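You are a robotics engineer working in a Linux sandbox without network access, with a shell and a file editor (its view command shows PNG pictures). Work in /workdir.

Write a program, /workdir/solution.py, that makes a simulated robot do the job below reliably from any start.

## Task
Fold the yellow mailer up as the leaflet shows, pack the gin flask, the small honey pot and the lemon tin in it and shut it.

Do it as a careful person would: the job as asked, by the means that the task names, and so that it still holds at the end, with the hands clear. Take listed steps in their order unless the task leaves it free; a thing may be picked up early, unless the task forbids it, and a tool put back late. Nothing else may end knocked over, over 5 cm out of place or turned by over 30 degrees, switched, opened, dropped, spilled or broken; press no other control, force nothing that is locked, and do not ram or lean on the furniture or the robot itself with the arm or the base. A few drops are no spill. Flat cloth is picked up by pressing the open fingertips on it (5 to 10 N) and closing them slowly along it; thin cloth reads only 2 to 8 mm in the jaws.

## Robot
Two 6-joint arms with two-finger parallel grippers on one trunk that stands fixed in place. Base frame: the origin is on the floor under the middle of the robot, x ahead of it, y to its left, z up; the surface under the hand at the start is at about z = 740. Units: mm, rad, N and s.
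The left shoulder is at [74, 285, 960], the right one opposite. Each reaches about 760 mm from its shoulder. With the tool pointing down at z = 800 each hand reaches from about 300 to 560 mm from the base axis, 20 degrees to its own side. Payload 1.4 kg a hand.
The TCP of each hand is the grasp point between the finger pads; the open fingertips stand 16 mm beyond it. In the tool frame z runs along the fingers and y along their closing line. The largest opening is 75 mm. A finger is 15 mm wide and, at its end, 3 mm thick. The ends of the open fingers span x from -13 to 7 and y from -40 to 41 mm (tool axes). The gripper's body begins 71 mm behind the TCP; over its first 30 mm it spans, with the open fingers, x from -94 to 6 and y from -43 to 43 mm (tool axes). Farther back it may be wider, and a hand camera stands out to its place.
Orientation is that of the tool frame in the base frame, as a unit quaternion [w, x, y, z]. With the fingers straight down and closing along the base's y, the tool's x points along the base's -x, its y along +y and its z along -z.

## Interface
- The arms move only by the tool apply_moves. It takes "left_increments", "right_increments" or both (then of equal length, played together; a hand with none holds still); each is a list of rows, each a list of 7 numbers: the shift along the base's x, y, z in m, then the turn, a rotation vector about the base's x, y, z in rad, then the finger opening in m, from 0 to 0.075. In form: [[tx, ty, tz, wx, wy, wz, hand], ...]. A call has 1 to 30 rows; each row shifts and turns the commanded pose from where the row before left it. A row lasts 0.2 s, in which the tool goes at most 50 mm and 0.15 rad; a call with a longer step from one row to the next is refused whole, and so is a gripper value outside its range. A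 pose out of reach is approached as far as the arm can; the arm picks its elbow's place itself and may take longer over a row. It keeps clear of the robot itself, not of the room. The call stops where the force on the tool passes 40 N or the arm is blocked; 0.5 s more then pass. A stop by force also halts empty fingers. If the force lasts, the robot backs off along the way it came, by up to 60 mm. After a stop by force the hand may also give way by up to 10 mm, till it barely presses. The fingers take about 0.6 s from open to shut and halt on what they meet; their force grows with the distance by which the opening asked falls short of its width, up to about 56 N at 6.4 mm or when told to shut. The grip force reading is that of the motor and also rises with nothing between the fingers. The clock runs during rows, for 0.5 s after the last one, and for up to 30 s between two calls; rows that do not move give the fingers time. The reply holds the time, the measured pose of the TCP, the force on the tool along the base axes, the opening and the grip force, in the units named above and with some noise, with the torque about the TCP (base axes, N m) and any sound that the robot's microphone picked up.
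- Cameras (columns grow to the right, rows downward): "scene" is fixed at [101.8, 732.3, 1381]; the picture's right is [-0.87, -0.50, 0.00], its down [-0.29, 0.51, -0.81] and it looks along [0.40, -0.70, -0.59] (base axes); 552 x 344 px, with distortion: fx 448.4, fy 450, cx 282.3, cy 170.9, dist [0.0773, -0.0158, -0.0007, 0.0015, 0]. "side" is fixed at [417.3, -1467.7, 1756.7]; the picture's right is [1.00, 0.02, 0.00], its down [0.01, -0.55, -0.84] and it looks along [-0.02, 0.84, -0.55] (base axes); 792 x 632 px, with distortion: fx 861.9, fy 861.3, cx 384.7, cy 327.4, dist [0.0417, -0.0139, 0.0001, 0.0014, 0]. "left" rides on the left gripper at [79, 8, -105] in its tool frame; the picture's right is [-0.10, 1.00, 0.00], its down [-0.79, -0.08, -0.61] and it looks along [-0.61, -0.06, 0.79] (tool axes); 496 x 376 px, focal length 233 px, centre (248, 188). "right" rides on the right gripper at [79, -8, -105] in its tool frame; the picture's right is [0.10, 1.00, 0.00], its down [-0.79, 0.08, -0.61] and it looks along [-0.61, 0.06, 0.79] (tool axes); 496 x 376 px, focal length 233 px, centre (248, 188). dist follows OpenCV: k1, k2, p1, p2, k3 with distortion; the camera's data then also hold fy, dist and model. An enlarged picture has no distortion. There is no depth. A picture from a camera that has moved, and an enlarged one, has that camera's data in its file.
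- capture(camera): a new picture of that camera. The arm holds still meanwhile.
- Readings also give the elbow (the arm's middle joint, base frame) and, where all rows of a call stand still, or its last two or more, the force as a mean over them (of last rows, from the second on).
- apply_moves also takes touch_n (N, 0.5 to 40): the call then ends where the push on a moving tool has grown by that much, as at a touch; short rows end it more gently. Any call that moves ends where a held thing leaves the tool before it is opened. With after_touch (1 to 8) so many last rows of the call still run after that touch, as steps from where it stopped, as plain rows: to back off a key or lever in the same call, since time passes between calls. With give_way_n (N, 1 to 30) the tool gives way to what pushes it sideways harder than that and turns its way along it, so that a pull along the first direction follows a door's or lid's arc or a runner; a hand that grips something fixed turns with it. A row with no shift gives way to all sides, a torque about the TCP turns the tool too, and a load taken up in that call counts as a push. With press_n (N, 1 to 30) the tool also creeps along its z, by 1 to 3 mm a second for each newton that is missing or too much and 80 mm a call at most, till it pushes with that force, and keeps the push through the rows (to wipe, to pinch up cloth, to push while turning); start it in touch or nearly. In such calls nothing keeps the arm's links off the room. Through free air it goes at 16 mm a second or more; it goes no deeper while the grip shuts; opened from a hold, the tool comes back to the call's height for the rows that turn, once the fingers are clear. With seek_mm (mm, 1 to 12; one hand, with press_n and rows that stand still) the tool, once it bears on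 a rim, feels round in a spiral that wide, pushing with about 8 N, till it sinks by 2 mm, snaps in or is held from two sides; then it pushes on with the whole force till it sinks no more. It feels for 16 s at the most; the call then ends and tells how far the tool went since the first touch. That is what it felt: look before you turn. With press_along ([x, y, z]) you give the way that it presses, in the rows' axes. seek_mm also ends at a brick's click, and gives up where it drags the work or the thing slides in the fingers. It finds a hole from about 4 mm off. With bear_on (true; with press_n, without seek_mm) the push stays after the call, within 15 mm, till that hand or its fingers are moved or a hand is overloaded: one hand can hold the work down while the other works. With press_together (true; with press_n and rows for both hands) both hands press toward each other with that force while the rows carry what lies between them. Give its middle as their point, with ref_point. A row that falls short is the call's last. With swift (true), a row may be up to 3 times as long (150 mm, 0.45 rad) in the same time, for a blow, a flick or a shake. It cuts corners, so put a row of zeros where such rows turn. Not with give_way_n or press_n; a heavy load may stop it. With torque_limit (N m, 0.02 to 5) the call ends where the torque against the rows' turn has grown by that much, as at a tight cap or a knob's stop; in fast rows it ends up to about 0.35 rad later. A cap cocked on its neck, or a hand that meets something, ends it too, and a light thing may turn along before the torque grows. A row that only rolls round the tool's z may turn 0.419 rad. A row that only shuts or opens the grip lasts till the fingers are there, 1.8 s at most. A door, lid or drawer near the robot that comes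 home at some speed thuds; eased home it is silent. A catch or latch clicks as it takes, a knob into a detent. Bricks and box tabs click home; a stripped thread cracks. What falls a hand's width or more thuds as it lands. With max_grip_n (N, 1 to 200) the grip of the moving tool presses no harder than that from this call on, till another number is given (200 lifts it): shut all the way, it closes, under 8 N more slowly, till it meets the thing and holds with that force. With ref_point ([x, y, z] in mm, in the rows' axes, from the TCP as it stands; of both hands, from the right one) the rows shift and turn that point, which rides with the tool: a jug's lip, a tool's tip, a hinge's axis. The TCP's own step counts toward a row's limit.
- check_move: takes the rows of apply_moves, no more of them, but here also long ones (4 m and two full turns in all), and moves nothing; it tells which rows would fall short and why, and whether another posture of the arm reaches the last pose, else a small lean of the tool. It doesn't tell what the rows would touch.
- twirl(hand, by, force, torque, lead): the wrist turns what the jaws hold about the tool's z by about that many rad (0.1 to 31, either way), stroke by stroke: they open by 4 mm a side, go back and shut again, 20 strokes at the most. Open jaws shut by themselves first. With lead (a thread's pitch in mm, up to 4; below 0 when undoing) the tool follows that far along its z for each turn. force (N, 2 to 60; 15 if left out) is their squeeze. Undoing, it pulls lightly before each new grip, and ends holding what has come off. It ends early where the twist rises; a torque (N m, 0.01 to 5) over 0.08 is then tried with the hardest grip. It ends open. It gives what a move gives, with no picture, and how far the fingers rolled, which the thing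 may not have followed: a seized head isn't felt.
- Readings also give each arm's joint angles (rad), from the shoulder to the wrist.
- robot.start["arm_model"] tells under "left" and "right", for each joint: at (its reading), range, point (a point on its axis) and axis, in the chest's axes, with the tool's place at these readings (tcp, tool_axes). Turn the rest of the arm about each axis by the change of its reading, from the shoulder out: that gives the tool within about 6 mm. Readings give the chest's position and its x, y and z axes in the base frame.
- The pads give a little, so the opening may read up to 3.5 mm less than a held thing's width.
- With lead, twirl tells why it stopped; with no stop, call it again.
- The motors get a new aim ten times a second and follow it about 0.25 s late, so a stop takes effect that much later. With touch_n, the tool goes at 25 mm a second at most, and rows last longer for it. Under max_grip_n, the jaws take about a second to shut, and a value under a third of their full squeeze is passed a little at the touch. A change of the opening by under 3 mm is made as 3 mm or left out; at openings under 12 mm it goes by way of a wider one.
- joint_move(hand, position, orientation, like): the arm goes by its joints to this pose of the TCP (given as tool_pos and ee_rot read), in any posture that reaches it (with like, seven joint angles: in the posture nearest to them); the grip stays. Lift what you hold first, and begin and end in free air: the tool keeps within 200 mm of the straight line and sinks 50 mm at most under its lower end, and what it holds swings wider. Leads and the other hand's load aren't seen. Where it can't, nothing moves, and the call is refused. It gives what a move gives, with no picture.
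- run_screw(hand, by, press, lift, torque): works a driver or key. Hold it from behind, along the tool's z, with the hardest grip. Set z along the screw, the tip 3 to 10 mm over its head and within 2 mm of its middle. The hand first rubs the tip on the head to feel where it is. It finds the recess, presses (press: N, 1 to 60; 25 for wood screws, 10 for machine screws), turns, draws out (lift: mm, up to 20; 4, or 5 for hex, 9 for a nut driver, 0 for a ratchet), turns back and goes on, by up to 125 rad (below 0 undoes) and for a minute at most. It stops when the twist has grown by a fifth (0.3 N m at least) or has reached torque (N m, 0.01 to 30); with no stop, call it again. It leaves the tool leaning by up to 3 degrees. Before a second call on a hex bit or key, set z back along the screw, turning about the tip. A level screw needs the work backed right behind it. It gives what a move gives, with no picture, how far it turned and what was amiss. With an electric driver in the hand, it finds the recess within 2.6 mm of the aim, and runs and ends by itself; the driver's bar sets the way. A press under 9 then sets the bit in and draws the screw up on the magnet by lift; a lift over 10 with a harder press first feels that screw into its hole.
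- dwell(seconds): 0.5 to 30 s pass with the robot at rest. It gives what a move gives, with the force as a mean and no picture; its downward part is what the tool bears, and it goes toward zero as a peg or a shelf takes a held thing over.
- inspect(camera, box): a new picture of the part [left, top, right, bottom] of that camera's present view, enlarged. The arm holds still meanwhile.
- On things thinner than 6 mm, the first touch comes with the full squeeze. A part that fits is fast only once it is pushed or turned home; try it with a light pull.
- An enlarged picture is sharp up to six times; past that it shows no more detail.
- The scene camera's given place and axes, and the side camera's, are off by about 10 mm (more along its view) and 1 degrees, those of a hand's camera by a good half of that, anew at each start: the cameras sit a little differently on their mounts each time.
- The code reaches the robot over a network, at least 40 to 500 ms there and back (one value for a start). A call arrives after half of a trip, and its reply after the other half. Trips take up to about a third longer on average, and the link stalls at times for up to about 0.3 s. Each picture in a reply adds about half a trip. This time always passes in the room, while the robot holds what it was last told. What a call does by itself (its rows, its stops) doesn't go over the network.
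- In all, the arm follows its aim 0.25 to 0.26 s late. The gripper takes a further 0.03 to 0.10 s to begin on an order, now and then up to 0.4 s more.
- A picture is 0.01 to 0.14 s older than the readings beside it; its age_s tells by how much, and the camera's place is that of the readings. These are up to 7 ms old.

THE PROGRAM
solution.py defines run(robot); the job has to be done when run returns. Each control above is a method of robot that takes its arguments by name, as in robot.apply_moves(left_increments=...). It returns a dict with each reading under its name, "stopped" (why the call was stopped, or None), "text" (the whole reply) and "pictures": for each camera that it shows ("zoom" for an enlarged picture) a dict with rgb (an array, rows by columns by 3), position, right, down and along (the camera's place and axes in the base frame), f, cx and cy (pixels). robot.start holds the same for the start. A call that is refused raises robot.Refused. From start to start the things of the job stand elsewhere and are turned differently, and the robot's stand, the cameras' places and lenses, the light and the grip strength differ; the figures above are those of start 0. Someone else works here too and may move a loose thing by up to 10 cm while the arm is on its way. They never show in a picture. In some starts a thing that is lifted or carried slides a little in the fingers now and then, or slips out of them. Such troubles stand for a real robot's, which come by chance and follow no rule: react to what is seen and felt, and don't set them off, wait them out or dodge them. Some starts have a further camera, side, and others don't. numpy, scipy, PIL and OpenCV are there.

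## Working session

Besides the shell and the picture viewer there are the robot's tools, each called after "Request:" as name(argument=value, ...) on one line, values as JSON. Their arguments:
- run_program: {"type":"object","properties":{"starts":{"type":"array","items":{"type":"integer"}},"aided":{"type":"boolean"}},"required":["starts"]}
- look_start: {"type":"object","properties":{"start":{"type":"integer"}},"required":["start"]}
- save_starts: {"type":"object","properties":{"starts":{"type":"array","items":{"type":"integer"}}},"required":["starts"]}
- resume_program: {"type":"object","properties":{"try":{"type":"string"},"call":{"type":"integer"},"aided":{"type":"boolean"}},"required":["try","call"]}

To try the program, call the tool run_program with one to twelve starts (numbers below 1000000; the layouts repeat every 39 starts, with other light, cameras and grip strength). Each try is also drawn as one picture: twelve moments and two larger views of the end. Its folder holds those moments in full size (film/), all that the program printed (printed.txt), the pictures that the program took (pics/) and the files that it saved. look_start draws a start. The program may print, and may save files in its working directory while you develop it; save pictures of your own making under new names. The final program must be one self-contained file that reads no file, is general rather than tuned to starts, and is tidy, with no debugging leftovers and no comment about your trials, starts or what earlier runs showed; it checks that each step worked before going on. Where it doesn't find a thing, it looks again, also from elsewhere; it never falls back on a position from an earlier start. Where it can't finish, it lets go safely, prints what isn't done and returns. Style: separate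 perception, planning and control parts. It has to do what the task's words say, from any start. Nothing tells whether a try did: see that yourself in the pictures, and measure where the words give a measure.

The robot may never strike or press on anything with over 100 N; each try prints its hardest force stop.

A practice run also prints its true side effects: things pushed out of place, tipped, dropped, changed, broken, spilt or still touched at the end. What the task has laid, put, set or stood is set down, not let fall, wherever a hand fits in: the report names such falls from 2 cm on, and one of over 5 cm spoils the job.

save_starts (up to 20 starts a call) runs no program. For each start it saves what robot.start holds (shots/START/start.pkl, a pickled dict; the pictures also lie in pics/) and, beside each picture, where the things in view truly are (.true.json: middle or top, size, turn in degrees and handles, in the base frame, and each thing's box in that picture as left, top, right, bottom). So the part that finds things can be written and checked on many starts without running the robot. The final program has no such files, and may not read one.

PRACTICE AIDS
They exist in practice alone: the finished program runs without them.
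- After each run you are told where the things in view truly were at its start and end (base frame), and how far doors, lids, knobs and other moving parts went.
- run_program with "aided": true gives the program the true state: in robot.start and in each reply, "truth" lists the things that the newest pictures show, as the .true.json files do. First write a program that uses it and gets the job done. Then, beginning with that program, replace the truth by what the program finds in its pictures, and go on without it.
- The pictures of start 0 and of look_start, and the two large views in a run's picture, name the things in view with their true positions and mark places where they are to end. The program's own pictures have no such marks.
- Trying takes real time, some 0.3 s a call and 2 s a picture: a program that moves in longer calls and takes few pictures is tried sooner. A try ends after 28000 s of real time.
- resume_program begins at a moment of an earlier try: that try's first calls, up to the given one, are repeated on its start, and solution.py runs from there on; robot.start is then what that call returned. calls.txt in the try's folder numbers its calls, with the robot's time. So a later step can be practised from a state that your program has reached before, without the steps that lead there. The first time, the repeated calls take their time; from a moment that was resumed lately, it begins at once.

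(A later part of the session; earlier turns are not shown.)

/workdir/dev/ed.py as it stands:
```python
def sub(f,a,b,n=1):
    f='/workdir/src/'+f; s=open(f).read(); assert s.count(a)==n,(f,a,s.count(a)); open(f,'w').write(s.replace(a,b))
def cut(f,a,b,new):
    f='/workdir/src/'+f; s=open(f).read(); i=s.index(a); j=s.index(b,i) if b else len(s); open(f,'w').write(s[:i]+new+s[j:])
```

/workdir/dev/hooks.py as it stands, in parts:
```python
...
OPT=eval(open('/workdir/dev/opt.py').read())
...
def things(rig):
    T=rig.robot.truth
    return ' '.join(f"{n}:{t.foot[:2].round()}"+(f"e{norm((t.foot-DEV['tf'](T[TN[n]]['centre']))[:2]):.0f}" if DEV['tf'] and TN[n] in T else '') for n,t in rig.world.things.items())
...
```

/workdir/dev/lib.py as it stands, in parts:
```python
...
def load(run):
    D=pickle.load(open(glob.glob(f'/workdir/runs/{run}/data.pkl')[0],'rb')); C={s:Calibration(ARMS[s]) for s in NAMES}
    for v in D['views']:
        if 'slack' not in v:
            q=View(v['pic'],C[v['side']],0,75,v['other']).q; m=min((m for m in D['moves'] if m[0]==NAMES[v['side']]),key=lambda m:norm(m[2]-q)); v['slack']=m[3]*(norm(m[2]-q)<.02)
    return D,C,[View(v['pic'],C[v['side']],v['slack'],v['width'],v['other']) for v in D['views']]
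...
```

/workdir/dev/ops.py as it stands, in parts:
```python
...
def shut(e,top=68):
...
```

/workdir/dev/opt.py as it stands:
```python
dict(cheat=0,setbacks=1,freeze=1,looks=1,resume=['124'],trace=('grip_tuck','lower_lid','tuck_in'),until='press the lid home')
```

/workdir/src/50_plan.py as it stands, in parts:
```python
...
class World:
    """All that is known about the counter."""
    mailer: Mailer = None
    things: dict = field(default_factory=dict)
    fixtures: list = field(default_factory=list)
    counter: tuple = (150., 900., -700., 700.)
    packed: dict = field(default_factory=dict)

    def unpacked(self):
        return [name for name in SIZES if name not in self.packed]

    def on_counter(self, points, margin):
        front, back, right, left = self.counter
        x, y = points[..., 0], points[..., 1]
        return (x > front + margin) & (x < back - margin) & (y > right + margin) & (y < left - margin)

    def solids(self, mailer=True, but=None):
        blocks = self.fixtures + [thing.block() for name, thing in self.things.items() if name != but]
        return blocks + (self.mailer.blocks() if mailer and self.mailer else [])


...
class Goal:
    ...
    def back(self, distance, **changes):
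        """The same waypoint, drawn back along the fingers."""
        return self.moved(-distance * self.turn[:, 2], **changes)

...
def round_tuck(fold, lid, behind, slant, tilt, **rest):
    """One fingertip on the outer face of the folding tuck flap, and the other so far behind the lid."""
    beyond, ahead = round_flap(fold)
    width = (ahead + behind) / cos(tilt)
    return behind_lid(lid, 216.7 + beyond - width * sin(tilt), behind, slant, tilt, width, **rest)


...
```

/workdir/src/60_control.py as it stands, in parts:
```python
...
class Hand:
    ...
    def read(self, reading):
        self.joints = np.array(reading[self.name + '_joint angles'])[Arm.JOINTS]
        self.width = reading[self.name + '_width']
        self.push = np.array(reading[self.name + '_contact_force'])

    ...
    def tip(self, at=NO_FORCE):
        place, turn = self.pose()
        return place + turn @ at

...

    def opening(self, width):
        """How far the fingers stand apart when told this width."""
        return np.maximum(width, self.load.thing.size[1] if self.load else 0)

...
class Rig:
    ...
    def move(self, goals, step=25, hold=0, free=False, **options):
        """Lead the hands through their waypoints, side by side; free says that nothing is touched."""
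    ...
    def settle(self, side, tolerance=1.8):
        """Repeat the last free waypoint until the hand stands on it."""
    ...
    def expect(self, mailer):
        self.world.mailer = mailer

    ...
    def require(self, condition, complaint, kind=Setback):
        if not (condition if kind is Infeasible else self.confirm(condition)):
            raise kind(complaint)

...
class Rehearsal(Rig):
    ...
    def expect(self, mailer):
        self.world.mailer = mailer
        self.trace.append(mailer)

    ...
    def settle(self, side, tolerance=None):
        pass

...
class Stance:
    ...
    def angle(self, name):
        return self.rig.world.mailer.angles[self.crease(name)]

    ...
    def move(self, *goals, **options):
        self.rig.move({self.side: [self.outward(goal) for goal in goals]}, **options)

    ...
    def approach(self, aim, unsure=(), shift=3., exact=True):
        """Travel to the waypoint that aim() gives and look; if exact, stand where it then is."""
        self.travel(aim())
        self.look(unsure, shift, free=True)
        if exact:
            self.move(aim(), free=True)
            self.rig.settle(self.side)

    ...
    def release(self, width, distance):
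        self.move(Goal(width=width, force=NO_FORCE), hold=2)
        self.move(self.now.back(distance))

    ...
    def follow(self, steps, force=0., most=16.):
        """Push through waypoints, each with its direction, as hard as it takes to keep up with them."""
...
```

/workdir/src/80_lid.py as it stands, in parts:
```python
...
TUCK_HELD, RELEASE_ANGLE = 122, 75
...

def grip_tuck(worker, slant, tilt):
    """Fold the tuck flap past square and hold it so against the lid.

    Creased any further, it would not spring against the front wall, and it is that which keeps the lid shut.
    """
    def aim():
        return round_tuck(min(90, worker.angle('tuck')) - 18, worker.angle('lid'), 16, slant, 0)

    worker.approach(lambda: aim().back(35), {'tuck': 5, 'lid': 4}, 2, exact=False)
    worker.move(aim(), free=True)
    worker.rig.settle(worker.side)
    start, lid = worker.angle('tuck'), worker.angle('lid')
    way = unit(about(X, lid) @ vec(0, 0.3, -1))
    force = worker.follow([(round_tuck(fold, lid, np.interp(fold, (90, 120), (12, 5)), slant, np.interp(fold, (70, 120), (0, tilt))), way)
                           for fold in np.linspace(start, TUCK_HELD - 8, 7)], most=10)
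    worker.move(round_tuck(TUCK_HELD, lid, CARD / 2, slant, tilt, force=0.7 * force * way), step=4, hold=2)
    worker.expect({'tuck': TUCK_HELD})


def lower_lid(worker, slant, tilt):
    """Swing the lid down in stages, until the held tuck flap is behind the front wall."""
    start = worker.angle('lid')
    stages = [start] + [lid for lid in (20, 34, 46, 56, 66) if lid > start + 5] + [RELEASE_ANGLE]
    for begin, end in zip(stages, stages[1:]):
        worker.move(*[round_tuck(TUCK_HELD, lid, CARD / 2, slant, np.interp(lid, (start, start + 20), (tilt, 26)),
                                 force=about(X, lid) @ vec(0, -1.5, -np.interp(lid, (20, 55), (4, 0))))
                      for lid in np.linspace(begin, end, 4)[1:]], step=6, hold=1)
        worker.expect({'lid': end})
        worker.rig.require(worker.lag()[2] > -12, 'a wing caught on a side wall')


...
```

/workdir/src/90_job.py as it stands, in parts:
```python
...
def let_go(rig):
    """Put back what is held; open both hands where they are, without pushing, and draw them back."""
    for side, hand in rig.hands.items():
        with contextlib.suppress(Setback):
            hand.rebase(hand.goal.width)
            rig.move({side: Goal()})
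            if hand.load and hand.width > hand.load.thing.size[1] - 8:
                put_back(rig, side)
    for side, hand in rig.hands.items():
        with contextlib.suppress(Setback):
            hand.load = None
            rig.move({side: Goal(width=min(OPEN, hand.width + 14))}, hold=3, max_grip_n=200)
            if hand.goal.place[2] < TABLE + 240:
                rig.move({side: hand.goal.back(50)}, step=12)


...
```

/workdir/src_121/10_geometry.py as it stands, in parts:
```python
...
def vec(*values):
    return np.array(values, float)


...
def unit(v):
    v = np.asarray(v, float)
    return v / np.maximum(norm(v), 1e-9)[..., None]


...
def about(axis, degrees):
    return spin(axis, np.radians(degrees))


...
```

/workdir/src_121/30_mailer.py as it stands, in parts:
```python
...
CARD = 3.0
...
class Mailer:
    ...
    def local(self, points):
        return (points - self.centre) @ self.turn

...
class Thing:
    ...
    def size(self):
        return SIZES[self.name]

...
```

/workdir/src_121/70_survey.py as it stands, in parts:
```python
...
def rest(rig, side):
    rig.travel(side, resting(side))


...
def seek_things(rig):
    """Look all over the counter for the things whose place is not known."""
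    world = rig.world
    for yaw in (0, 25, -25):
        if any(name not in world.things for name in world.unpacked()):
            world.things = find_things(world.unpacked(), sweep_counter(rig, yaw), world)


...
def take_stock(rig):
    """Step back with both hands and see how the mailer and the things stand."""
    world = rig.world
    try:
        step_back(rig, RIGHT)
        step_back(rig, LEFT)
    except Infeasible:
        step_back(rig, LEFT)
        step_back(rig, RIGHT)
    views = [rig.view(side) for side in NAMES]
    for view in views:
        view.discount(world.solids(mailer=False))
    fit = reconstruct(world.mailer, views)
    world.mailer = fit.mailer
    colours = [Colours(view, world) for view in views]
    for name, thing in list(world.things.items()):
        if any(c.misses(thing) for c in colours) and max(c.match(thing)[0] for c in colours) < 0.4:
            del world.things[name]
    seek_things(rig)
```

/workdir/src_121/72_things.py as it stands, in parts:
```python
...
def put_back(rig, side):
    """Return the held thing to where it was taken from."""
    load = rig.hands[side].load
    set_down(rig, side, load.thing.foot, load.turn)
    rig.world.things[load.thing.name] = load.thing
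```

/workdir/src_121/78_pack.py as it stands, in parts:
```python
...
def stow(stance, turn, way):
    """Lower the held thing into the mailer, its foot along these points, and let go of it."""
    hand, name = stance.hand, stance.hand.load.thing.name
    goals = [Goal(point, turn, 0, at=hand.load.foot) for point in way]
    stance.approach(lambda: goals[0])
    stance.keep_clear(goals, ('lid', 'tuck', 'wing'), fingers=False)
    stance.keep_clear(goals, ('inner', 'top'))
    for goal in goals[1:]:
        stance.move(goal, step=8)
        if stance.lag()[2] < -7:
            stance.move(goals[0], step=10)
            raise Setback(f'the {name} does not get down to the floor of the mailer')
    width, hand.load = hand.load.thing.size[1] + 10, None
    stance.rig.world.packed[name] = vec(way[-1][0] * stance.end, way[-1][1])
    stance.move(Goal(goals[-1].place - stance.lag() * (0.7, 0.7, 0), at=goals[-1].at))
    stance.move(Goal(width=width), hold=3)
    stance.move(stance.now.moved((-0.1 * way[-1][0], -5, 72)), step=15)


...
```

View /workdir/v/a.png

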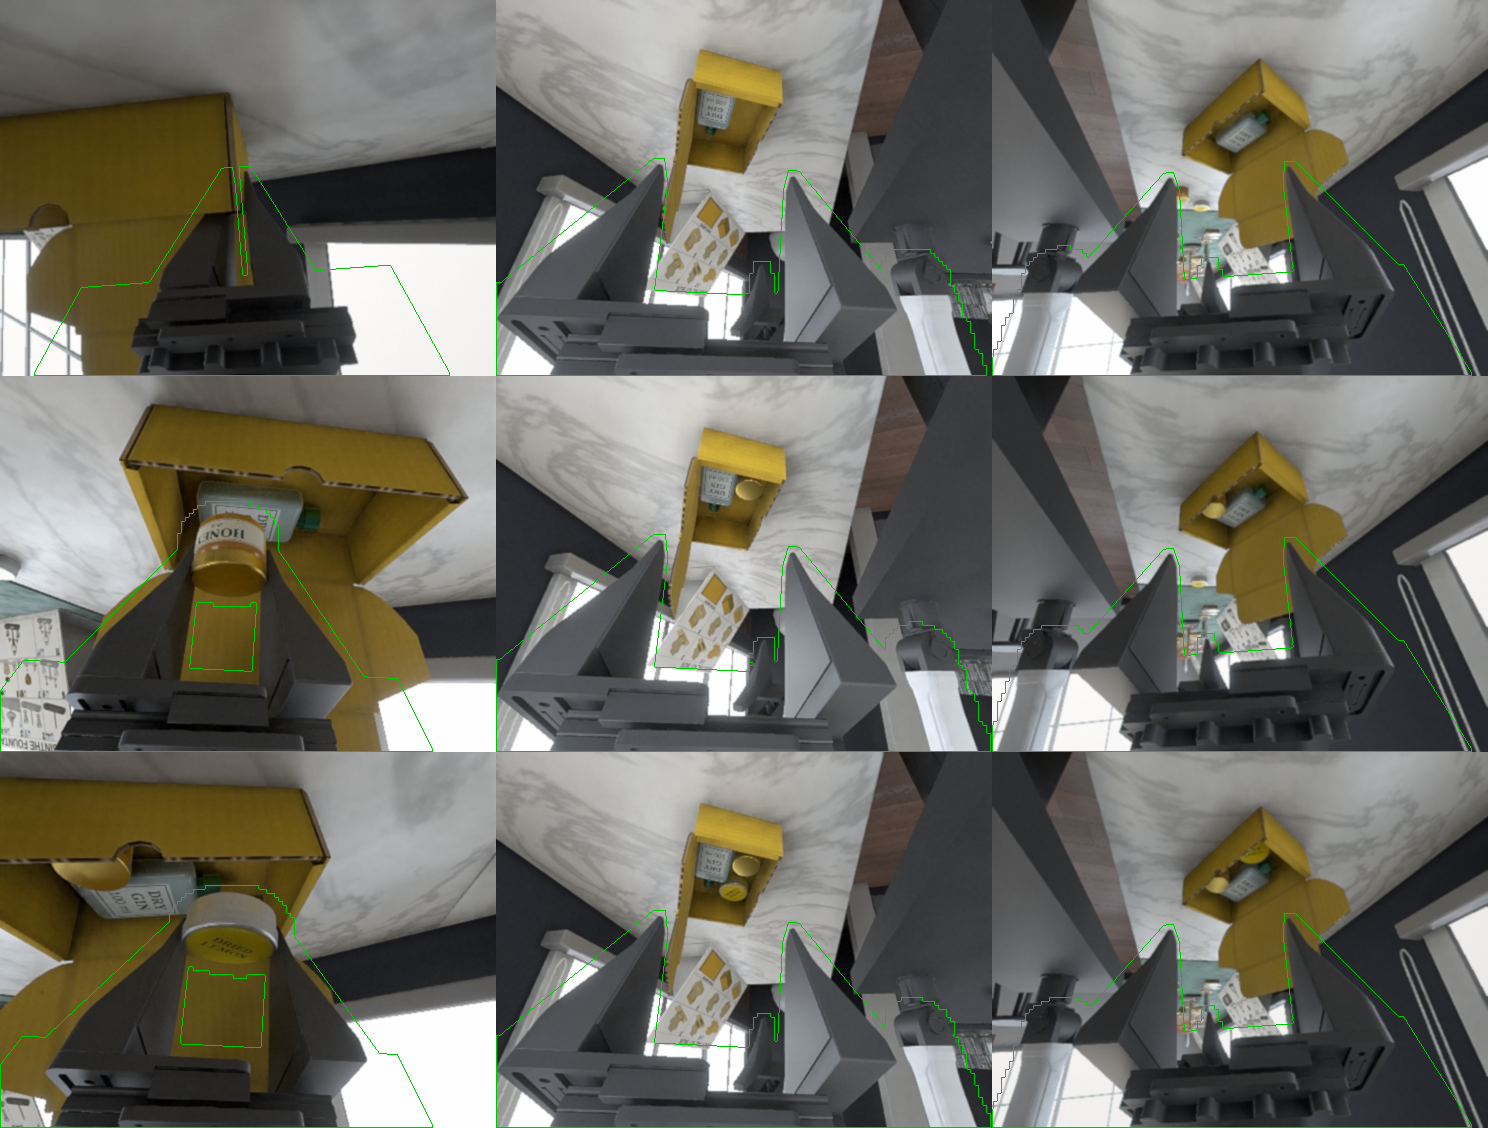

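```bash
cd /workdir; python3 - <<'E'
exec(open('/workdir/dev/ed.py').read())
cut('80_lid.py',"def grip_tuck(","def lower_lid(",'''def grip_tuck(worker, slant, tilt, midway):
    """Fold the tuck flap past square and hold it so against the lid; midway is done when it stands nearly square.

    Creased any further, it would not spring against the front wall, and it is that which keeps the lid shut.
    """
    def aim():
        return round_tuck(min(90, worker.angle('tuck')) - 18, worker.angle('lid'), 16, slant, 0)

    def steps(*folds):
        return [(round_tuck(fold, lid, np.interp(fold, (90, 120), (12, 5)), slant, np.interp(fold, (70, 120), (0, tilt))), way)
                for fold in np.linspace(*folds)]

    worker.approach(lambda: aim().back(35), {'tuck': 5, 'lid': 4}, 2, exact=False)
    worker.move(aim(), free=True)
    worker.rig.settle(worker.side)
    start, lid = min(worker.angle('tuck'), 80), worker.angle('lid')
    way = unit(about(X, lid) @ vec(0, 0.3, -1))
    force = worker.follow(steps(start, 86, int((86 - start) / 13) + 2), most=8)
    worker.expect({'tuck': 80})
    midway()
    force = worker.follow([(goal, way) for goal, way in steps(96, TUCK_HELD - 8, 3)], force, most=9)
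    worker.move(round_tuck(TUCK_HELD, lid, CARD / 2, slant, tilt, force=0.7 * force * way), step=4, hold=2)
    worker.expect({'tuck': TUCK_HELD})


''')
sub('80_lid.py',"[(goal, way) for goal, way in steps(96, TUCK_HELD - 8, 3)]","steps(96, TUCK_HELD - 8, 3)")
sub('80_lid.py',"""    grip_tuck(worker, slant, tilt)
    holder.release(20, 55)
    rest(rig, -side)
""","""    grip_tuck(worker, slant, tilt, partial(holder.release, 20, 55))
    rest(rig, -side)
""")
sub('78_pack.py',"""    width, hand.load = hand.load.thing.size[1] + 10, None
""","""    stance.rig.require(hand.holds(), f'the {name} slipped out of the fingers')
    width, hand.load = hand.load.thing.size[1] + 10, None
""")
sub('60_control.py',"""    def opening(self, width):""","""    def holds(self):
        """Whether the load is still between the fingers."""
        return self.width > self.load.thing.size[1] - 8

    def opening(self, width):""")
sub('50_plan.py',"""    packed: dict = field(default_factory=dict)
""","""    packed: dict = field(default_factory=dict)
    slipped: dict = field(default_factory=dict)
""")
sub('90_job.py',"""            if hand.load and hand.width > hand.load.thing.size[1] - 8:
                put_back(rig, side)
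""","""            if hand.load and hand.holds():
                put_back(rig, side)
            elif hand.load:
                rig.world.slipped[hand.load.thing.name] = rig.world.mailer.local(hand.tip(hand.load.foot))[:2]
""")
sub('70_survey.py',"""            del world.things[name]
    seek_things(rig)
""","""            del world.things[name]
    seek_things(rig)
    for name, spot in world.slipped.items():
        if name not in world.things and len(world.mailer.locked) == 2 and all(np.abs(spot) < (95, 60)):
            world.packed[name] = spot
    world.slipped = {}
""")
E
sed -i "s/tol=5/tol=5/" dev/hooks.py
echo "dict(cheat=0,setbacks=4,freeze=0,looks=0,resume=['129'],trace=('grip_tuck','follow','lower_lid','tuck_in'),until='x')" > dev/opt.py
grep -n "st\[0\].name in OPT" dev/hooks.py; ./build.sh; OMP_NUM_THREADS=1 timeout 550 python3 dev/sim.py q 12 3 20 2>&1 | tail -4
```

```text
69:    if (st[0].name in OPT.get('trace',())) and not free:
12 rows 5573 cpu 5 n 23 slides 4 parks 1 [402.   0. -90.] 
3 rows 5963 cpu 7 n 24 slides 6 parks 0 [402.   0. -90.] 
20 rows 5782 cpu 6 n 24 slides 5 parks 1 [402.   0. -90.]   File "<stdin>", line 39
    sub('60_control.py',"""    def opening(self, width):""","""    def holds(self):
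                                                            ^^^^^^^^^^^^^^^^^^^^^^^
SyntaxError: invalid syntax. Perhaps you forgot a comma?
```

```bash
cd /workdir; python3 - <<'E'
exec(open('/workdir/dev/ed.py').read())
cut('80_lid.py',"def grip_tuck(","def lower_lid(",'''def grip_tuck(worker, slant, tilt, midway):
    """Fold the tuck flap past square and hold it so against the lid; midway is done when it stands nearly square.

    Creased any further, it would not spring against the front wall, and it is that which keeps the lid shut.
    """
    def aim():
        return round_tuck(min(90, worker.angle('tuck')) - 18, worker.angle('lid'), 16, slant, 0)

    def steps(*folds):
        return [(round_tuck(fold, lid, np.interp(fold, (90, 120), (12, 5)), slant, np.interp(fold, (70, 120), (0, tilt))), way)
                for fold in np.linspace(*folds)]

    worker.approach(lambda: aim().back(35), {'tuck': 5, 'lid': 4}, 2, exact=False)
    worker.move(aim(), free=True)
    worker.rig.settle(worker.side)
    start, lid = min(worker.angle('tuck'), 80), worker.angle('lid')
    way = unit(about(X, lid) @ vec(0, 0.3, -1))
    force = worker.follow(steps(start, 86, int((86 - start) / 13) + 2), most=8)
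    worker.expect({'tuck': 80})
    midway()
    force = worker.follow(steps(96, TUCK_HELD - 8, 3), force, most=9)
    worker.move(round_tuck(TUCK_HELD, lid, CARD / 2, slant, tilt, force=0.7 * force * way), step=4, hold=2)
    worker.expect({'tuck': TUCK_HELD})


''')
sub('80_lid.py',"""    grip_tuck(worker, slant, tilt)
    holder.release(20, 55)
    rest(rig, -side)
""","""    grip_tuck(worker, slant, tilt, partial(holder.release, 20, 55))
    rest(rig, -side)
""")
sub('78_pack.py',"""    width, hand.load = hand.load.thing.size[1] + 10, None
""","""    stance.rig.require(hand.holds(), f'the {name} slipped out of the fingers')
    width, hand.load = hand.load.thing.size[1] + 10, None
""")
sub('60_control.py',"""    def opening(self, width):""",'''    def holds(self):
        """Whether the load is still between the fingers."""
        return self.width > self.load.thing.size[1] - 8

    def opening(self, width):''')
sub('50_plan.py',"""    packed: dict = field(default_factory=dict)
""","""    packed: dict = field(default_factory=dict)
    slipped: dict = field(default_factory=dict)
""")
sub('90_job.py',"""            if hand.load and hand.width > hand.load.thing.size[1] - 8:
                put_back(rig, side)
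""","""            if hand.load and hand.holds():
                put_back(rig, side)
            elif hand.load:
                rig.world.slipped[hand.load.thing.name] = rig.world.mailer.local(hand.tip(hand.load.foot))[:2]
""")
sub('70_survey.py',"""            del world.things[name]
    seek_things(rig)
""","""            del world.things[name]
    seek_things(rig)
    for name, spot in world.slipped.items():
        if name not in world.things and len(world.mailer.locked) == 2 and all(np.abs(spot) < (95, 60)):
            world.packed[name] = spot
    world.slipped = {}
""")
s=open('dev/hooks.py').read()
s=s.replace("if (st[0].name in OPT.get('trace',())) and not free:","if (st[0].name in OPT.get('trace',()) or st[0].name=='follow' and st[1].name in OPT.get('trace',())) and not free:")
open('dev/hooks.py','w').write(s)
E
echo "dict(cheat=0,setbacks=4,freeze=0,looks=0,resume=['129'],trace=('grip_tuck','lower_lid','tuck_in'),until='x')" > dev/opt.py
./build.sh; OMP_NUM_THREADS=1 timeout 550 python3 dev/sim.py q 12 3 20 2>&1 | tail -4
```

```text
12 rows 5576 cpu 6 n 23 slides 4 parks 1 [402.   0. -90.] 
3 rows 5966 cpu 7 n 24 slides 6 parks 0 [402.   0. -90.] 
20 rows 5785 cpu 6 n 24 slides 5 parks 1 [402.   0. -90.] 
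```

Request:
run_program(starts=[44,45,46,49,50,52,53,54,55,56,57,59], aided=true)

```text
start 44: the program ran to its end; ended at 1778 s after 703 calls; force stops 0; side effects: none; picture: runs/129_start44/film.png
truly, at the start (base frame, mm): yellow mailer middle [391.0, -113.0, 741.0], turned -73.0 degrees; gin flask middle [308.0, 240.0, 751.0], turned 102.0 degrees; yellow mailer inside top [395.0, -111.0, 743.0], turned -73.0 degrees; small honey pot middle [253.0, -370.0, 756.0], turned -145.0 degrees; lemon tin middle [322.0, -481.0, 749.0], turned 105.0 degrees; yellow mailer right front ear middle [345.0, -245.0, 741.0], turned to -0.0 degrees (shut 90.0, open 0.0); yellow mailer front wall middle [312.0, -136.0, 741.0], turned to 0.0 degrees (shut 90.0, open 0.0); yellow mailer right wall top middle [435.0, -261.0, 741.0], turned to 0.0 degrees (shut 90.0, open 0.0); yellow mailer right outer wall middle [426.0, -230.0, 741.0], turned to -0.0 degrees (shut 90.0, open 0.0); yellow mailer right inner wall middle [444.0, -291.0, 741.0], turned to 0.0 degrees (shut 90.0, open 0.0); box leaflet middle [620.0, 309.0, 873.0], turned -92.0 degrees; yellow mailer left inner wall middle [338.0, 66.0, 741.0], turned to 0.0 degrees (shut 90.0, open 0.0); yellow mailer right back ear middle [502.0, -198.0, 741.0], turned to 0.0 degrees (shut 90.0, open 0.0); yellow mailer left front ear middle [281.0, -27.0, 741.0], turned to -0.0 degrees (shut 90.0, open 0.0); yellow mailer left wall top middle [347.0, 36.0, 741.0], turned to 0.0 degrees (shut 90.0, open 0.0); yellow mailer back wall middle [471.0, -89.0, 741.0], turned to -0.0 degrees (shut 90.0, open 0.0)
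truly, at the end (base frame, mm): yellow mailer middle [411.0, -3.0, 741.0], turned -95.0 degrees; gin flask middle [432.0, -18.0, 754.0], turned -5.0 degrees; small honey pot middle [380.0, -38.0, 759.0], turned 168.0 degrees; lemon tin middle [395.0, 45.0, 752.0], turned 86.0 degrees; yellow mailer left wall top middle [419.0, 87.0, 800.0], turned to 81.5 degrees (shut 90.0, open 0.0); yellow mailer right wall top middle [404.0, -93.0, 800.0], turned to 82.5 degrees (shut 90.0, open 0.0); yellow mailer left front ear middle [388.0, 89.0, 769.0], turned to 89.5 degrees (shut 90.0, open 0.0); yellow mailer right front ear middle [374.0, -90.0, 769.0], turned to 89.5 degrees (shut 90.0, open 0.0); yellow mailer left lid wing middle [419.0, 79.0, 776.0], turned to 89.0 degrees (shut 90.0, open 0.0); yellow mailer right lid wing middle [406.0, -85.0, 776.0], turned to 89.0 degrees (shut 90.0, open 0.0); yellow mailer left outer wall middle [419.0, 90.0, 771.0], turned to 89.6 degrees (shut 90.0, open 0.0); yellow mailer right outer wall middle [404.0, -96.0, 771.0], turned to 89.6 degrees (shut 90.0, open 0.0); yellow mailer left inner wall middle [418.0, 83.0, 772.0], turned to 97.7 degrees (shut 90.0, open 0.0); yellow mailer right inner wall middle [405.0, -89.0, 772.0], turned to 96.8 degrees (shut 90.0, open 0.0); yellow mailer right back ear middle [434.0, -95.0, 769.0], turned to 89.5 degrees (shut 90.0, open 0.0); yellow mailer left back ear middle [448.0, 85.0, 769.0], turned to 89.5 degrees (shut 90.0, open 0.0)
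truly, parts that move: yellow mailer right front ear turns from 90 (shut) to 0 (open) degrees: -0 at the start, -0 to 172 on the way, 89.5 at the end; yellow mailer front wall turns from 90 (shut) to 0 (open) degrees: 0 at the start, -0.2 to 92.5 on the way, 89.2 at the end; yellow mailer right wall top turns from 90 (shut) to 0 (open) degrees: 0 at the start, 0 to 99.3 on the way, 82.5 at the end; yellow mailer right outer wall turns from 90 (shut) to 0 (open) degrees: -0 at the start, -0.1 to 90.5 on the way, 89.6 at the end; yellow mailer right inner wall turns from 90 (shut) to 0 (open) degrees: 0 at the start, 0 to 103.8 on the way, 96.8 at the end; yellow mailer left inner wall turns from 90 (shut) to 0 (open) degrees: 0 at the start, 0 to 107.5 on the way, 97.7 at the end; yellow mailer right back ear turns from 90 (shut) to 0 (open) degrees: 0 at the start, 0 to 172 on the way, 89.5 at the end; yellow mailer left front ear turns from 90 (shut) to 0 (open) degrees: -0 at the start, -0 to 172 on the way, 89.5 at the end

start 45: the program ran to its end; ended at 1506 s after 661 calls; force stops 0; side effects: none; picture: runs/129_start45/film.png
truly, at the start (base frame, mm): yellow mailer middle [270.0, -53.0, 741.0], turned -105.0 degrees; gin flask middle [254.0, 336.0, 751.0], turned 137.0 degrees; yellow mailer inside top [274.0, -54.0, 743.0], turned -105.0 degrees; small honey pot middle [241.0, -408.0, 756.0], turned -35.0 degrees; lemon tin middle [372.0, -299.0, 749.0], turned -60.0 degrees; yellow mailer left outer wall middle [301.0, 65.0, 741.0], turned to -0.0 degrees (shut 90.0, open 0.0); yellow mailer left wall top middle [310.0, 97.0, 741.0], turned to 0.0 degrees (shut 90.0, open 0.0); yellow mailer left front ear middle [220.0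, 78.0, 741.0], turned to -0.0 degrees (shut 90.0, open 0.0); yellow mailer right inner wall middle [221.0, -233.0, 741.0], turned to 0.0 degrees (shut 90.0, open 0.0); yellow mailer left inner wall middle [318.0, 127.0, 741.0], turned to 0.0 degrees (shut 90.0, open 0.0); yellow mailer right back ear middle [319.0, -184.0, 741.0], turned to 0.0 degrees (shut 90.0, open 0.0); yellow mailer left back ear middle [378.0, 36.0, 741.0], turned to 0.0 degrees (shut 90.0, open 0.0); yellow mailer right wall top middle [230.0, -202.0, 741.0], turned to 0.0 degrees (shut 90.0, open 0.0); yellow mailer front wall middle [190.0, -32.0, 741.0], turned to 0.0 degrees (shut 90.0, open 0.0); yellow mailer right lid wing middle [402.0, -195.0, 741.0], turned to 0.0 degrees (shut 90.0, open 0.0); yellow mailer right outer wall middle [238.0, -171.0, 741.0], turned to -0.0 degrees (shut 90.0, open 0.0)
truly, at the end (base frame, mm): yellow mailer middle [418.0, -5.0, 741.0], turned -91.0 degrees; gin flask middle [439.0, -23.0, 754.0], turned -1.0 degrees; yellow mailer inside top [422.0, -5.0, 743.0], turned -91.0 degrees; small honey pot middle [390.0, -42.0, 759.0], turned -80.0 degrees; lemon tin middle [398.0, 43.0, 752.0], turned -76.0 degrees; yellow mailer left wall top middle [420.0, 85.0, 800.0], turned to 81.2 degrees (shut 90.0, open 0.0); yellow mailer right wall top middle [416.0, -95.0, 800.0], turned to 81.9 degrees (shut 90.0, open 0.0); yellow mailer left front ear middle [390.0, 86.0, 769.0], turned to 89.5 degrees (shut 90.0, open 0.0); yellow mailer left lid wing middle [421.0, 77.0, 776.0], turned to 89.0 degrees (shut 90.0, open 0.0); yellow mailer left outer wall middle [420.0, 88.0, 771.0], turned to 89.6 degrees (shut 90.0, open 0.0); yellow mailer left inner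 wall middle [420.0, 81.0, 772.0], turned to 98.0 degrees (shut 90.0, open 0.0); yellow mailer right lid wing middle [417.0, -87.0, 776.0], turned to 89.0 degrees (shut 90.0, open 0.0); yellow mailer right outer wall middle [416.0, -99.0, 771.0], turned to 89.6 degrees (shut 90.0, open 0.0); yellow mailer right inner wall middle [416.0, -91.0, 772.0], turned to 97.3 degrees (shut 90.0, open 0.0); yellow mailer left back ear middle [450.0, 84.0, 769.0], turned to 89.5 degrees (shut 90.0, open 0.0); yellow mailer right back ear middle [446.0, -96.0, 769.0], turned to 89.5 degrees (shut 90.0, open 0.0)
truly, parts that move: yellow mailer left outer wall turns from 90 (shut) to 0 (open) degrees: -0 at the start, -0 to 90.5 on the way, 89.6 at the end; yellow mailer left wall top turns from 90 (shut) to 0 (open) degrees: 0 at the start, 0 to 99.1 on the way, 81.2 at the end; yellow mailer left front ear turns from 90 (shut) to 0 (open) degrees: -0 at the start, -0 to 172 on the way, 89.5 at the end; yellow mailer right inner wall turns from 90 (shut) to 0 (open) degrees: 0 at the start, 0 to 105.7 on the way, 97.3 at the end; yellow mailer left inner wall turns from 90 (shut) to 0 (open) degrees: 0 at the start, 0 to 103.4 on the way, 98 at the end; yellow mailer right back ear turns from 90 (shut) to 0 (open) degrees: 0 at the start, 0 to 172 on the way, 89.5 at the end; yellow mailer left back ear turns from 90 (shut) to 0 (open) degrees: 0 at the start, 0 to 172 on the way, 89.5 at the end; yellow mailer right wall top turns from 90 (shut) to 0 (open) degrees: 0 at the start, 0 to 99.3 on the way, 81.9 at the end

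start 46: the program ran to its end; ended at 1509 s after 680 calls; force stops 0; side effects: none; picture: runs/129_start46/film.png
truly, at the start (base frame, mm): yellow mailer middle [519.0, -76.0, 741.0], turned 147.0 degrees; gin flask middle [466.0, 217.0, 751.0], turned -43.0 degrees; yellow mailer inside top [517.0, -80.0, 743.0], turned 147.0 degrees; small honey pot middle [628.0, -288.0, 756.0], turned 13.0 degrees; lemon tin middle [511.0, -379.0, 749.0], turned 145.0 degrees; yellow mailer tuck flap middle [386.0, -279.0, 741.0], turned to -0.0 degrees (shut 90.0, open 0.0); yellow mailer right lid wing middle [342.0, -158.0, 741.0], turned to 0.0 degrees (shut 90.0, open 0.0); yellow mailer lid middle [429.0, -214.0, 741.0], turned to -0.0 degrees (shut 90.0, open 0.0); yellow mailer right inner wall middle [363.0, 26.0, 741.0], turned to 0.0 degrees (shut 90.0, open 0.0); yellow mailer right wall top middle [389.0, 8.0, 741.0], turned to 0.0 degrees (shut 90.0, open 0.0); yellow mailer right back ear middle [379.0, -83.0, 741.0], turned to 0.0 degrees (shut 90.0, open 0.0); yellow mailer right outer wall middle [416.0, -9.0, 741.0], turned to -0.0 degrees (shut 90.0, open 0.0); yellow mailer back wall middle [473.0, -146.0, 741.0], turned to -0.0 degrees (shut 90.0, open 0.0); yellow mailer left lid wing middle [515.0, -271.0, 741.0], turned to 0.0 degrees (shut 90.0, open 0.0); yellow mailer right front ear middle [468.0, 54.0, 741.0], turned to -0.0 degrees (shut 90.0, open 0.0); yellow mailer left back ear middle [569.0, -207.0, 741.0], turned to 0.0 degrees (shut 90.0, open 0.0)
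truly, at the end (base frame, mm): yellow mailer middle [394.0, 4.0, 741.0], turned -43.0 degrees; gin flask middle [394.0, 35.0, 754.0], turned -133.0 degrees; yellow mailer inside top [397.0, 7.0, 743.0], turned -43.0 degrees; small honey pot middle [628.0, -288.0, 756.0], turned 13.0 degrees; lemon tin middle [511.0, -379.0, 749.0], turned 145.0 degrees; yellow mailer left lid wing middle [357.0, 115.0, 853.0], turned to 0.7 degrees (shut 90.0, open 0.0); yellow mailer tuck flap middle [434.0, 46.0, 930.0], turned to -0.0 degrees (shut 90.0, open 0.0); yellow mailer left wall top middle [328.0, 66.0, 800.0], turned to 79.1 degrees (shut 90.0, open 0.0); yellow mailer lid middle [432.0, 44.0, 852.0], turned to -1.0 degrees (shut 90.0, open 0.0); yellow mailer left back ear middle [349.0, 88.0, 769.0], turned to 89.5 degrees (shut 90.0, open 0.0); yellow mailer left outer wall middle [326.0, 68.0, 771.0], turned to 89.6 degrees (shut 90.0, open 0.0); yellow mailer left inner wall middle [331.0, 63.0, 772.0], turned to 100.1 degrees (shut 90.0, open 0.0); yellow mailer front wall middle [357.0, -36.0, 770.0], turned to 89.1 degrees (shut 90.0, open 0.0); yellow mailer left front ear middle [307.0, 43.0, 769.0], turned to 89.5 degrees (shut 90.0, open 0.0); yellow mailer right wall top middle [459.0, -58.0, 800.0], turned to 79.7 degrees (shut 90.0, open 0.0); yellow mailer right front ear middle [438.0, -81.0, 769.0], turned to 89.5 degrees (shut 90.0, open 0.0)
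truly, parts that move: yellow mailer tuck flap turns from 90 (shut) to 0 (open) degrees: -0 at the start, -0 to -0 on the way, -0 at the end; yellow mailer right lid wing turns from 90 (shut) to 0 (open) degrees: 0 at the start, 0 to 0.4 on the way, 0.3 at the end; yellow mailer lid turns from 90 (shut) to 0 (open) degrees: -0 at the start, -1.1 to 0.2 on the way, -1 at the end; yellow mailer right inner wall turns from 90 (shut) to 0 (open) degrees: 0 at the start, 0 to 113.1 on the way, 99.4 at the end; yellow mailer right wall top turns from 90 (shut) to 0 (open) degrees: 0 at the start, 0 to 99.1 on the way, 79.7 at the end; yellow mailer right back ear turns from 90 (shut) to 0 (open) degrees: 0 at the start, 0 to 172 on the way, 89.5 at the end; yellow mailer right outer wall turns from 90 (shut) to 0 (open) degrees: -0 at the start, -0 to 90.5 on the way, 89.6 at the end; yellow mailer back wall turns from 90 (shut) to 0 (open) degrees: -0 at the start, -0.1 to 90.7 on the way, 89.4 at the end

start 49: the program ran to its end; ended at 1933 s after 742 calls; force stops 0; side effects: none; picture: runs/129_start49/film.png
truly, at the start (base frame, mm): yellow mailer middle [360.0, 49.0, 741.0], turned -114.0 degrees; gin flask middle [317.0, 467.0, 751.0], turned 25.0 degrees; yellow mailer inside top [364.0, 48.0, 743.0], turned -114.0 degrees; small honey pot middle [427.0, -210.0, 756.0], turned 176.0 degrees; lemon tin middle [404.0, -285.0, 749.0], turned -103.0 degrees; yellow mailer left front ear middle [333.0, 187.0, 741.0], turned to -0.0 degrees (shut 90.0, open 0.0); yellow mailer left outer wall middle [411.0, 161.0, 741.0], turned to -0.0 degrees (shut 90.0, open 0.0); yellow mailer left wall top middle [424.0, 190.0, 741.0], turned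 to 0.0 degrees (shut 90.0, open 0.0); yellow mailer left inner wall middle [437.0, 219.0, 741.0], turned to 0.0 degrees (shut 90.0, open 0.0); yellow mailer front wall middle [285.0, 83.0, 741.0], turned to 0.0 degrees (shut 90.0, open 0.0); yellow mailer right wall top middle [296.0, -92.0, 741.0], turned to 0.0 degrees (shut 90.0, open 0.0); yellow mailer right inner wall middle [283.0, -121.0, 741.0], turned to 0.0 degrees (shut 90.0, open 0.0); yellow mailer right outer wall middle [310.0, -62.0, 741.0], turned to -0.0 degrees (shut 90.0, open 0.0); yellow mailer right front ear middle [239.0, -20.0, 741.0], turned to -0.0 degrees (shut 90.0, open 0.0); yellow mailer left back ear middle [481.0, 119.0, 741.0], turned to 0.0 degrees (shut 90.0, open 0.0); yellow mailer right back ear middle [388.0, -88.0, 741.0], turned to 0.0 degrees (shut 90.0, open 0.0)
truly, at the end (base frame, mm): yellow mailer middle [431.0, -9.0, 741.0], turned -93.0 degrees; gin flask middle [455.0, 8.0, 754.0], turned 175.0 degrees; yellow mailer inside top [435.0, -10.0, 743.0], turned -93.0 degrees; lemon tin middle [405.0, -53.0, 752.0], turned -121.0 degrees; yellow mailer right wall top middle [425.0, -99.0, 800.0], turned to 81.4 degrees (shut 90.0, open 0.0); yellow mailer left wall top middle [436.0, 81.0, 800.0], turned to 81.0 degrees (shut 90.0, open 0.0); yellow mailer left front ear middle [405.0, 82.0, 769.0], turned to 89.5 degrees (shut 90.0, open 0.0); yellow mailer right front ear middle [394.0, -97.0, 769.0], turned to 89.5 degrees (shut 90.0, open 0.0); yellow mailer right lid wing middle [426.0, -92.0, 776.0], turned to 89.0 degrees (shut 90.0, open 0.0); yellow mailer right outer wall middle [425.0, -103.0, 771.0], turned to 89.6 degrees (shut 90.0, open 0.0); yellow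 mailer left lid wing middle [436.0, 72.0, 776.0], turned to 91.4 degrees (shut 90.0, open 0.0); yellow mailer right inner wall middle [425.0, -96.0, 772.0], turned to 97.8 degrees (shut 90.0, open 0.0); yellow mailer left outer wall middle [436.0, 84.0, 771.0], turned to 89.6 degrees (shut 90.0, open 0.0); yellow mailer left inner wall middle [436.0, 77.0, 772.0], turned to 98.2 degrees (shut 90.0, open 0.0); yellow mailer left back ear middle [466.0, 79.0, 769.0], turned to 89.5 degrees (shut 90.0, open 0.0); yellow mailer lid middle [431.0, -9.0, 797.0], turned to 91.2 degrees (shut 90.0, open 0.0)
truly, parts that move: yellow mailer left front ear turns from 90 (shut) to 0 (open) degrees: -0 at the start, -0 to 172 on the way, 89.5 at the end; yellow mailer left outer wall turns from 90 (shut) to 0 (open) degrees: -0 at the start, -0 to 90.5 on the way, 89.6 at the end; yellow mailer left wall top turns from 90 (shut) to 0 (open) degrees: 0 at the start, 0 to 99.1 on the way, 81 at the end; yellow mailer left inner wall turns from 90 (shut) to 0 (open) degrees: 0 at the start, 0 to 105.9 on the way, 98.2 at the end; yellow mailer front wall turns from 90 (shut) to 0 (open) degrees: 0 at the start, 0 to 92.5 on the way, 89.1 at the end; yellow mailer right wall top turns from 90 (shut) to 0 (open) degrees: 0 at the start, 0 to 99 on the way, 81.4 at the end; yellow mailer right inner wall turns from 90 (shut) to 0 (open) degrees: 0 at the start, 0 to 105.6 on the way, 97.8 at the end; yellow mailer right outer wall turns from 90 (shut) to 0 (open) degrees: -0 at the start, -0 to 90.5 on the way, 89.6 at the end

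start 50: the program ran to its end; ended at 2339 s after 1078 calls; force stops 0; side effects: none; picture: runs/129_start50/film.png
truly, at the start (base frame, mm): yellow mailer middle [362.0, -7.0, 741.0], turned -117.0 degrees; gin flask middle [366.0, 239.0, 751.0], turned -101.0 degrees; yellow mailer inside top [366.0, -9.0, 743.0], turned -117.0 degrees; small honey pot middle [551.0, -395.0, 756.0], turned 159.0 degrees; lemon tin middle [415.0, -273.0, 749.0], turned 69.0 degrees; yellow mailer front wall middle [288.0, 30.0, 741.0], turned to 0.0 degrees (shut 90.0, open 0.0); yellow mailer right inner wall middle [278.0, -174.0, 741.0], turned to 0.0 degrees (shut 90.0, open 0.0); yellow mailer right wall top middle [293.0, -146.0, 741.0], turned to 0.0 degrees (shut 90.0, open 0.0); yellow mailer right back ear middle [384.0, -145.0, 741.0], turned to 0.0 degrees (shut 90.0, open 0.0); yellow mailer right outer wall middle [307.0, -117.0, 741.0], turned to -0.0 degrees (shut 90.0, open 0.0); yellow mailer left front ear middle [340.0, 131.0, 741.0], turned to -0.0 degrees (shut 90.0, open 0.0); yellow mailer right front ear middle [238.0, -72.0, 741.0], turned to -0.0 degrees (shut 90.0, open 0.0); yellow mailer right lid wing middle [463.0, -173.0, 741.0], turned to 0.0 degrees (shut 90.0, open 0.0); yellow mailer left outer wall middle [417.0, 102.0, 741.0], turned to -0.0 degrees (shut 90.0, open 0.0); yellow mailer left wall top middle [431.0, 131.0, 741.0], turned to 0.0 degrees (shut 90.0, open 0.0); yellow mailer back wall middle [436.0, -44.0, 741.0], turned to -0.0 degrees (shut 90.0, open 0.0)
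truly, at the end (base frame, mm): yellow mailer middle [399.0, -6.0, 741.0], turned -95.0 degrees; gin flask middle [425.0, 18.0, 754.0], turned 178.0 degrees; small honey pot middle [376.0, 32.0, 759.0], turned 141.0 degrees; lemon tin middle [380.0, -52.0, 752.0], turned 50.0 degrees; yellow mailer right wall top middle [392.0, -96.0, 800.0], turned to 81.1 degrees (shut 90.0, open 0.0); yellow mailer left wall top middle [406.0, 83.0, 800.0], turned to 80.7 degrees (shut 90.0, open 0.0); yellow mailer right lid wing middle [389.0, -88.0, 800.0], turned to 88.5 degrees (shut 90.0, open 0.0); yellow mailer left lid wing middle [402.0, 73.0, 801.0], turned to 98.0 degrees (shut 90.0, open 0.0); yellow mailer left front ear middle [376.0, 86.0, 769.0], turned to 89.5 degrees (shut 90.0, open 0.0); yellow mailer right front ear middle [362.0, -94.0, 769.0], turned to 89.5 degrees (shut 90.0, open 0.0); yellow mailer right outer wall middle [392.0, -100.0, 771.0], turned to 89.6 degrees (shut 90.0, open 0.0); yellow mailer left outer wall middle [407.0, 87.0, 771.0], turned to 89.6 degrees (shut 90.0, open 0.0); yellow mailer tuck flap middle [352.0, -3.0, 815.0], turned to 103.6 degrees (shut 90.0, open 0.0); yellow mailer right inner wall middle [392.0, -93.0, 772.0], turned to 98.1 degrees (shut 90.0, open 0.0); yellow mailer left inner wall middle [406.0, 80.0, 772.0], turned to 98.5 degrees (shut 90.0, open 0.0); yellow mailer lid middle [404.0, -7.0, 820.0], turned to 66.6 degrees (shut 90.0, open 0.0)
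truly, parts that move: yellow mailer front wall turns from 90 (shut) to 0 (open) degrees: 0 at the start, 0 to 92.5 on the way, 89.5 at the end; yellow mailer right inner wall turns from 90 (shut) to 0 (open) degrees: 0 at the start, 0 to 110 on the way, 98.1 at the end; yellow mailer right wall top turns from 90 (shut) to 0 (open) degrees: 0 at the start, 0 to 98.9 on the way, 81.1 at the end; yellow mailer right back ear turns from 90 (shut) to 0 (open) degrees: 0 at the start, 0 to 172 on the way, 89.5 at the end; yellow mailer right outer wall turns from 90 (shut) to 0 (open) degrees: -0 at the start, -0.1 to 90.5 on the way, 89.6 at the end; yellow mailer left front ear turns from 90 (shut) to 0 (open) degrees: -0 at the start, -0 to 172 on the way, 89.5 at the end; yellow mailer right front ear turns from 90 (shut) to 0 (open) degrees: -0 at the start, -0 to 172 on the way, 89.5 at the end; yellow mailer right lid wing turns from 90 (shut) to 0 (open) degrees: 0 at the start, 0 to 172 on the way, 88.5 at the end

start 52: the program ran to its end; ended at 1785 s after 793 calls; force stops 0; side effects: none; picture: runs/129_start52/film.png
truly, at the start (base frame, mm): yellow mailer middle [453.0, -29.0, 741.0], turned -73.0 degrees; gin flask middle [423.0, 276.0, 751.0], turned -70.0 degrees; yellow mailer inside top [457.0, -28.0, 743.0], turned -73.0 degrees; small honey pot middle [348.0, -233.0, 756.0], turned 45.0 degrees; lemon tin middle [485.0, -360.0, 749.0], turned 51.0 degrees; yellow mailer right front ear middle [408.0, -162.0, 741.0], turned to -0.0 degrees (shut 90.0, open 0.0); yellow mailer front wall middle [374.0, -53.0, 741.0], turned to 0.0 degrees (shut 90.0, open 0.0); yellow mailer right wall top middle [498.0, -178.0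, 741.0], turned to 0.0 degrees (shut 90.0, open 0.0); yellow mailer right outer wall middle [489.0, -147.0, 741.0], turned to -0.0 degrees (shut 90.0, open 0.0); yellow mailer right inner wall middle [507.0, -208.0, 741.0], turned to 0.0 degrees (shut 90.0, open 0.0); yellow mailer left front ear middle [343.0, 56.0, 741.0], turned to -0.0 degrees (shut 90.0, open 0.0); yellow mailer left wall top middle [409.0, 119.0, 741.0], turned to 0.0 degrees (shut 90.0, open 0.0); yellow mailer left inner wall middle [400.0, 149.0, 741.0], turned to 0.0 degrees (shut 90.0, open 0.0); yellow mailer left outer wall middle [418.0, 88.0, 741.0], turned to -0.0 degrees (shut 90.0, open 0.0); yellow mailer right back ear middle [564.0, -115.0, 741.0], turned to 0.0 degrees (shut 90.0, open 0.0); yellow mailer left back ear middle [499.0, 103.0, 741.0], turned to 0.0 degrees (shut 90.0, open 0.0)
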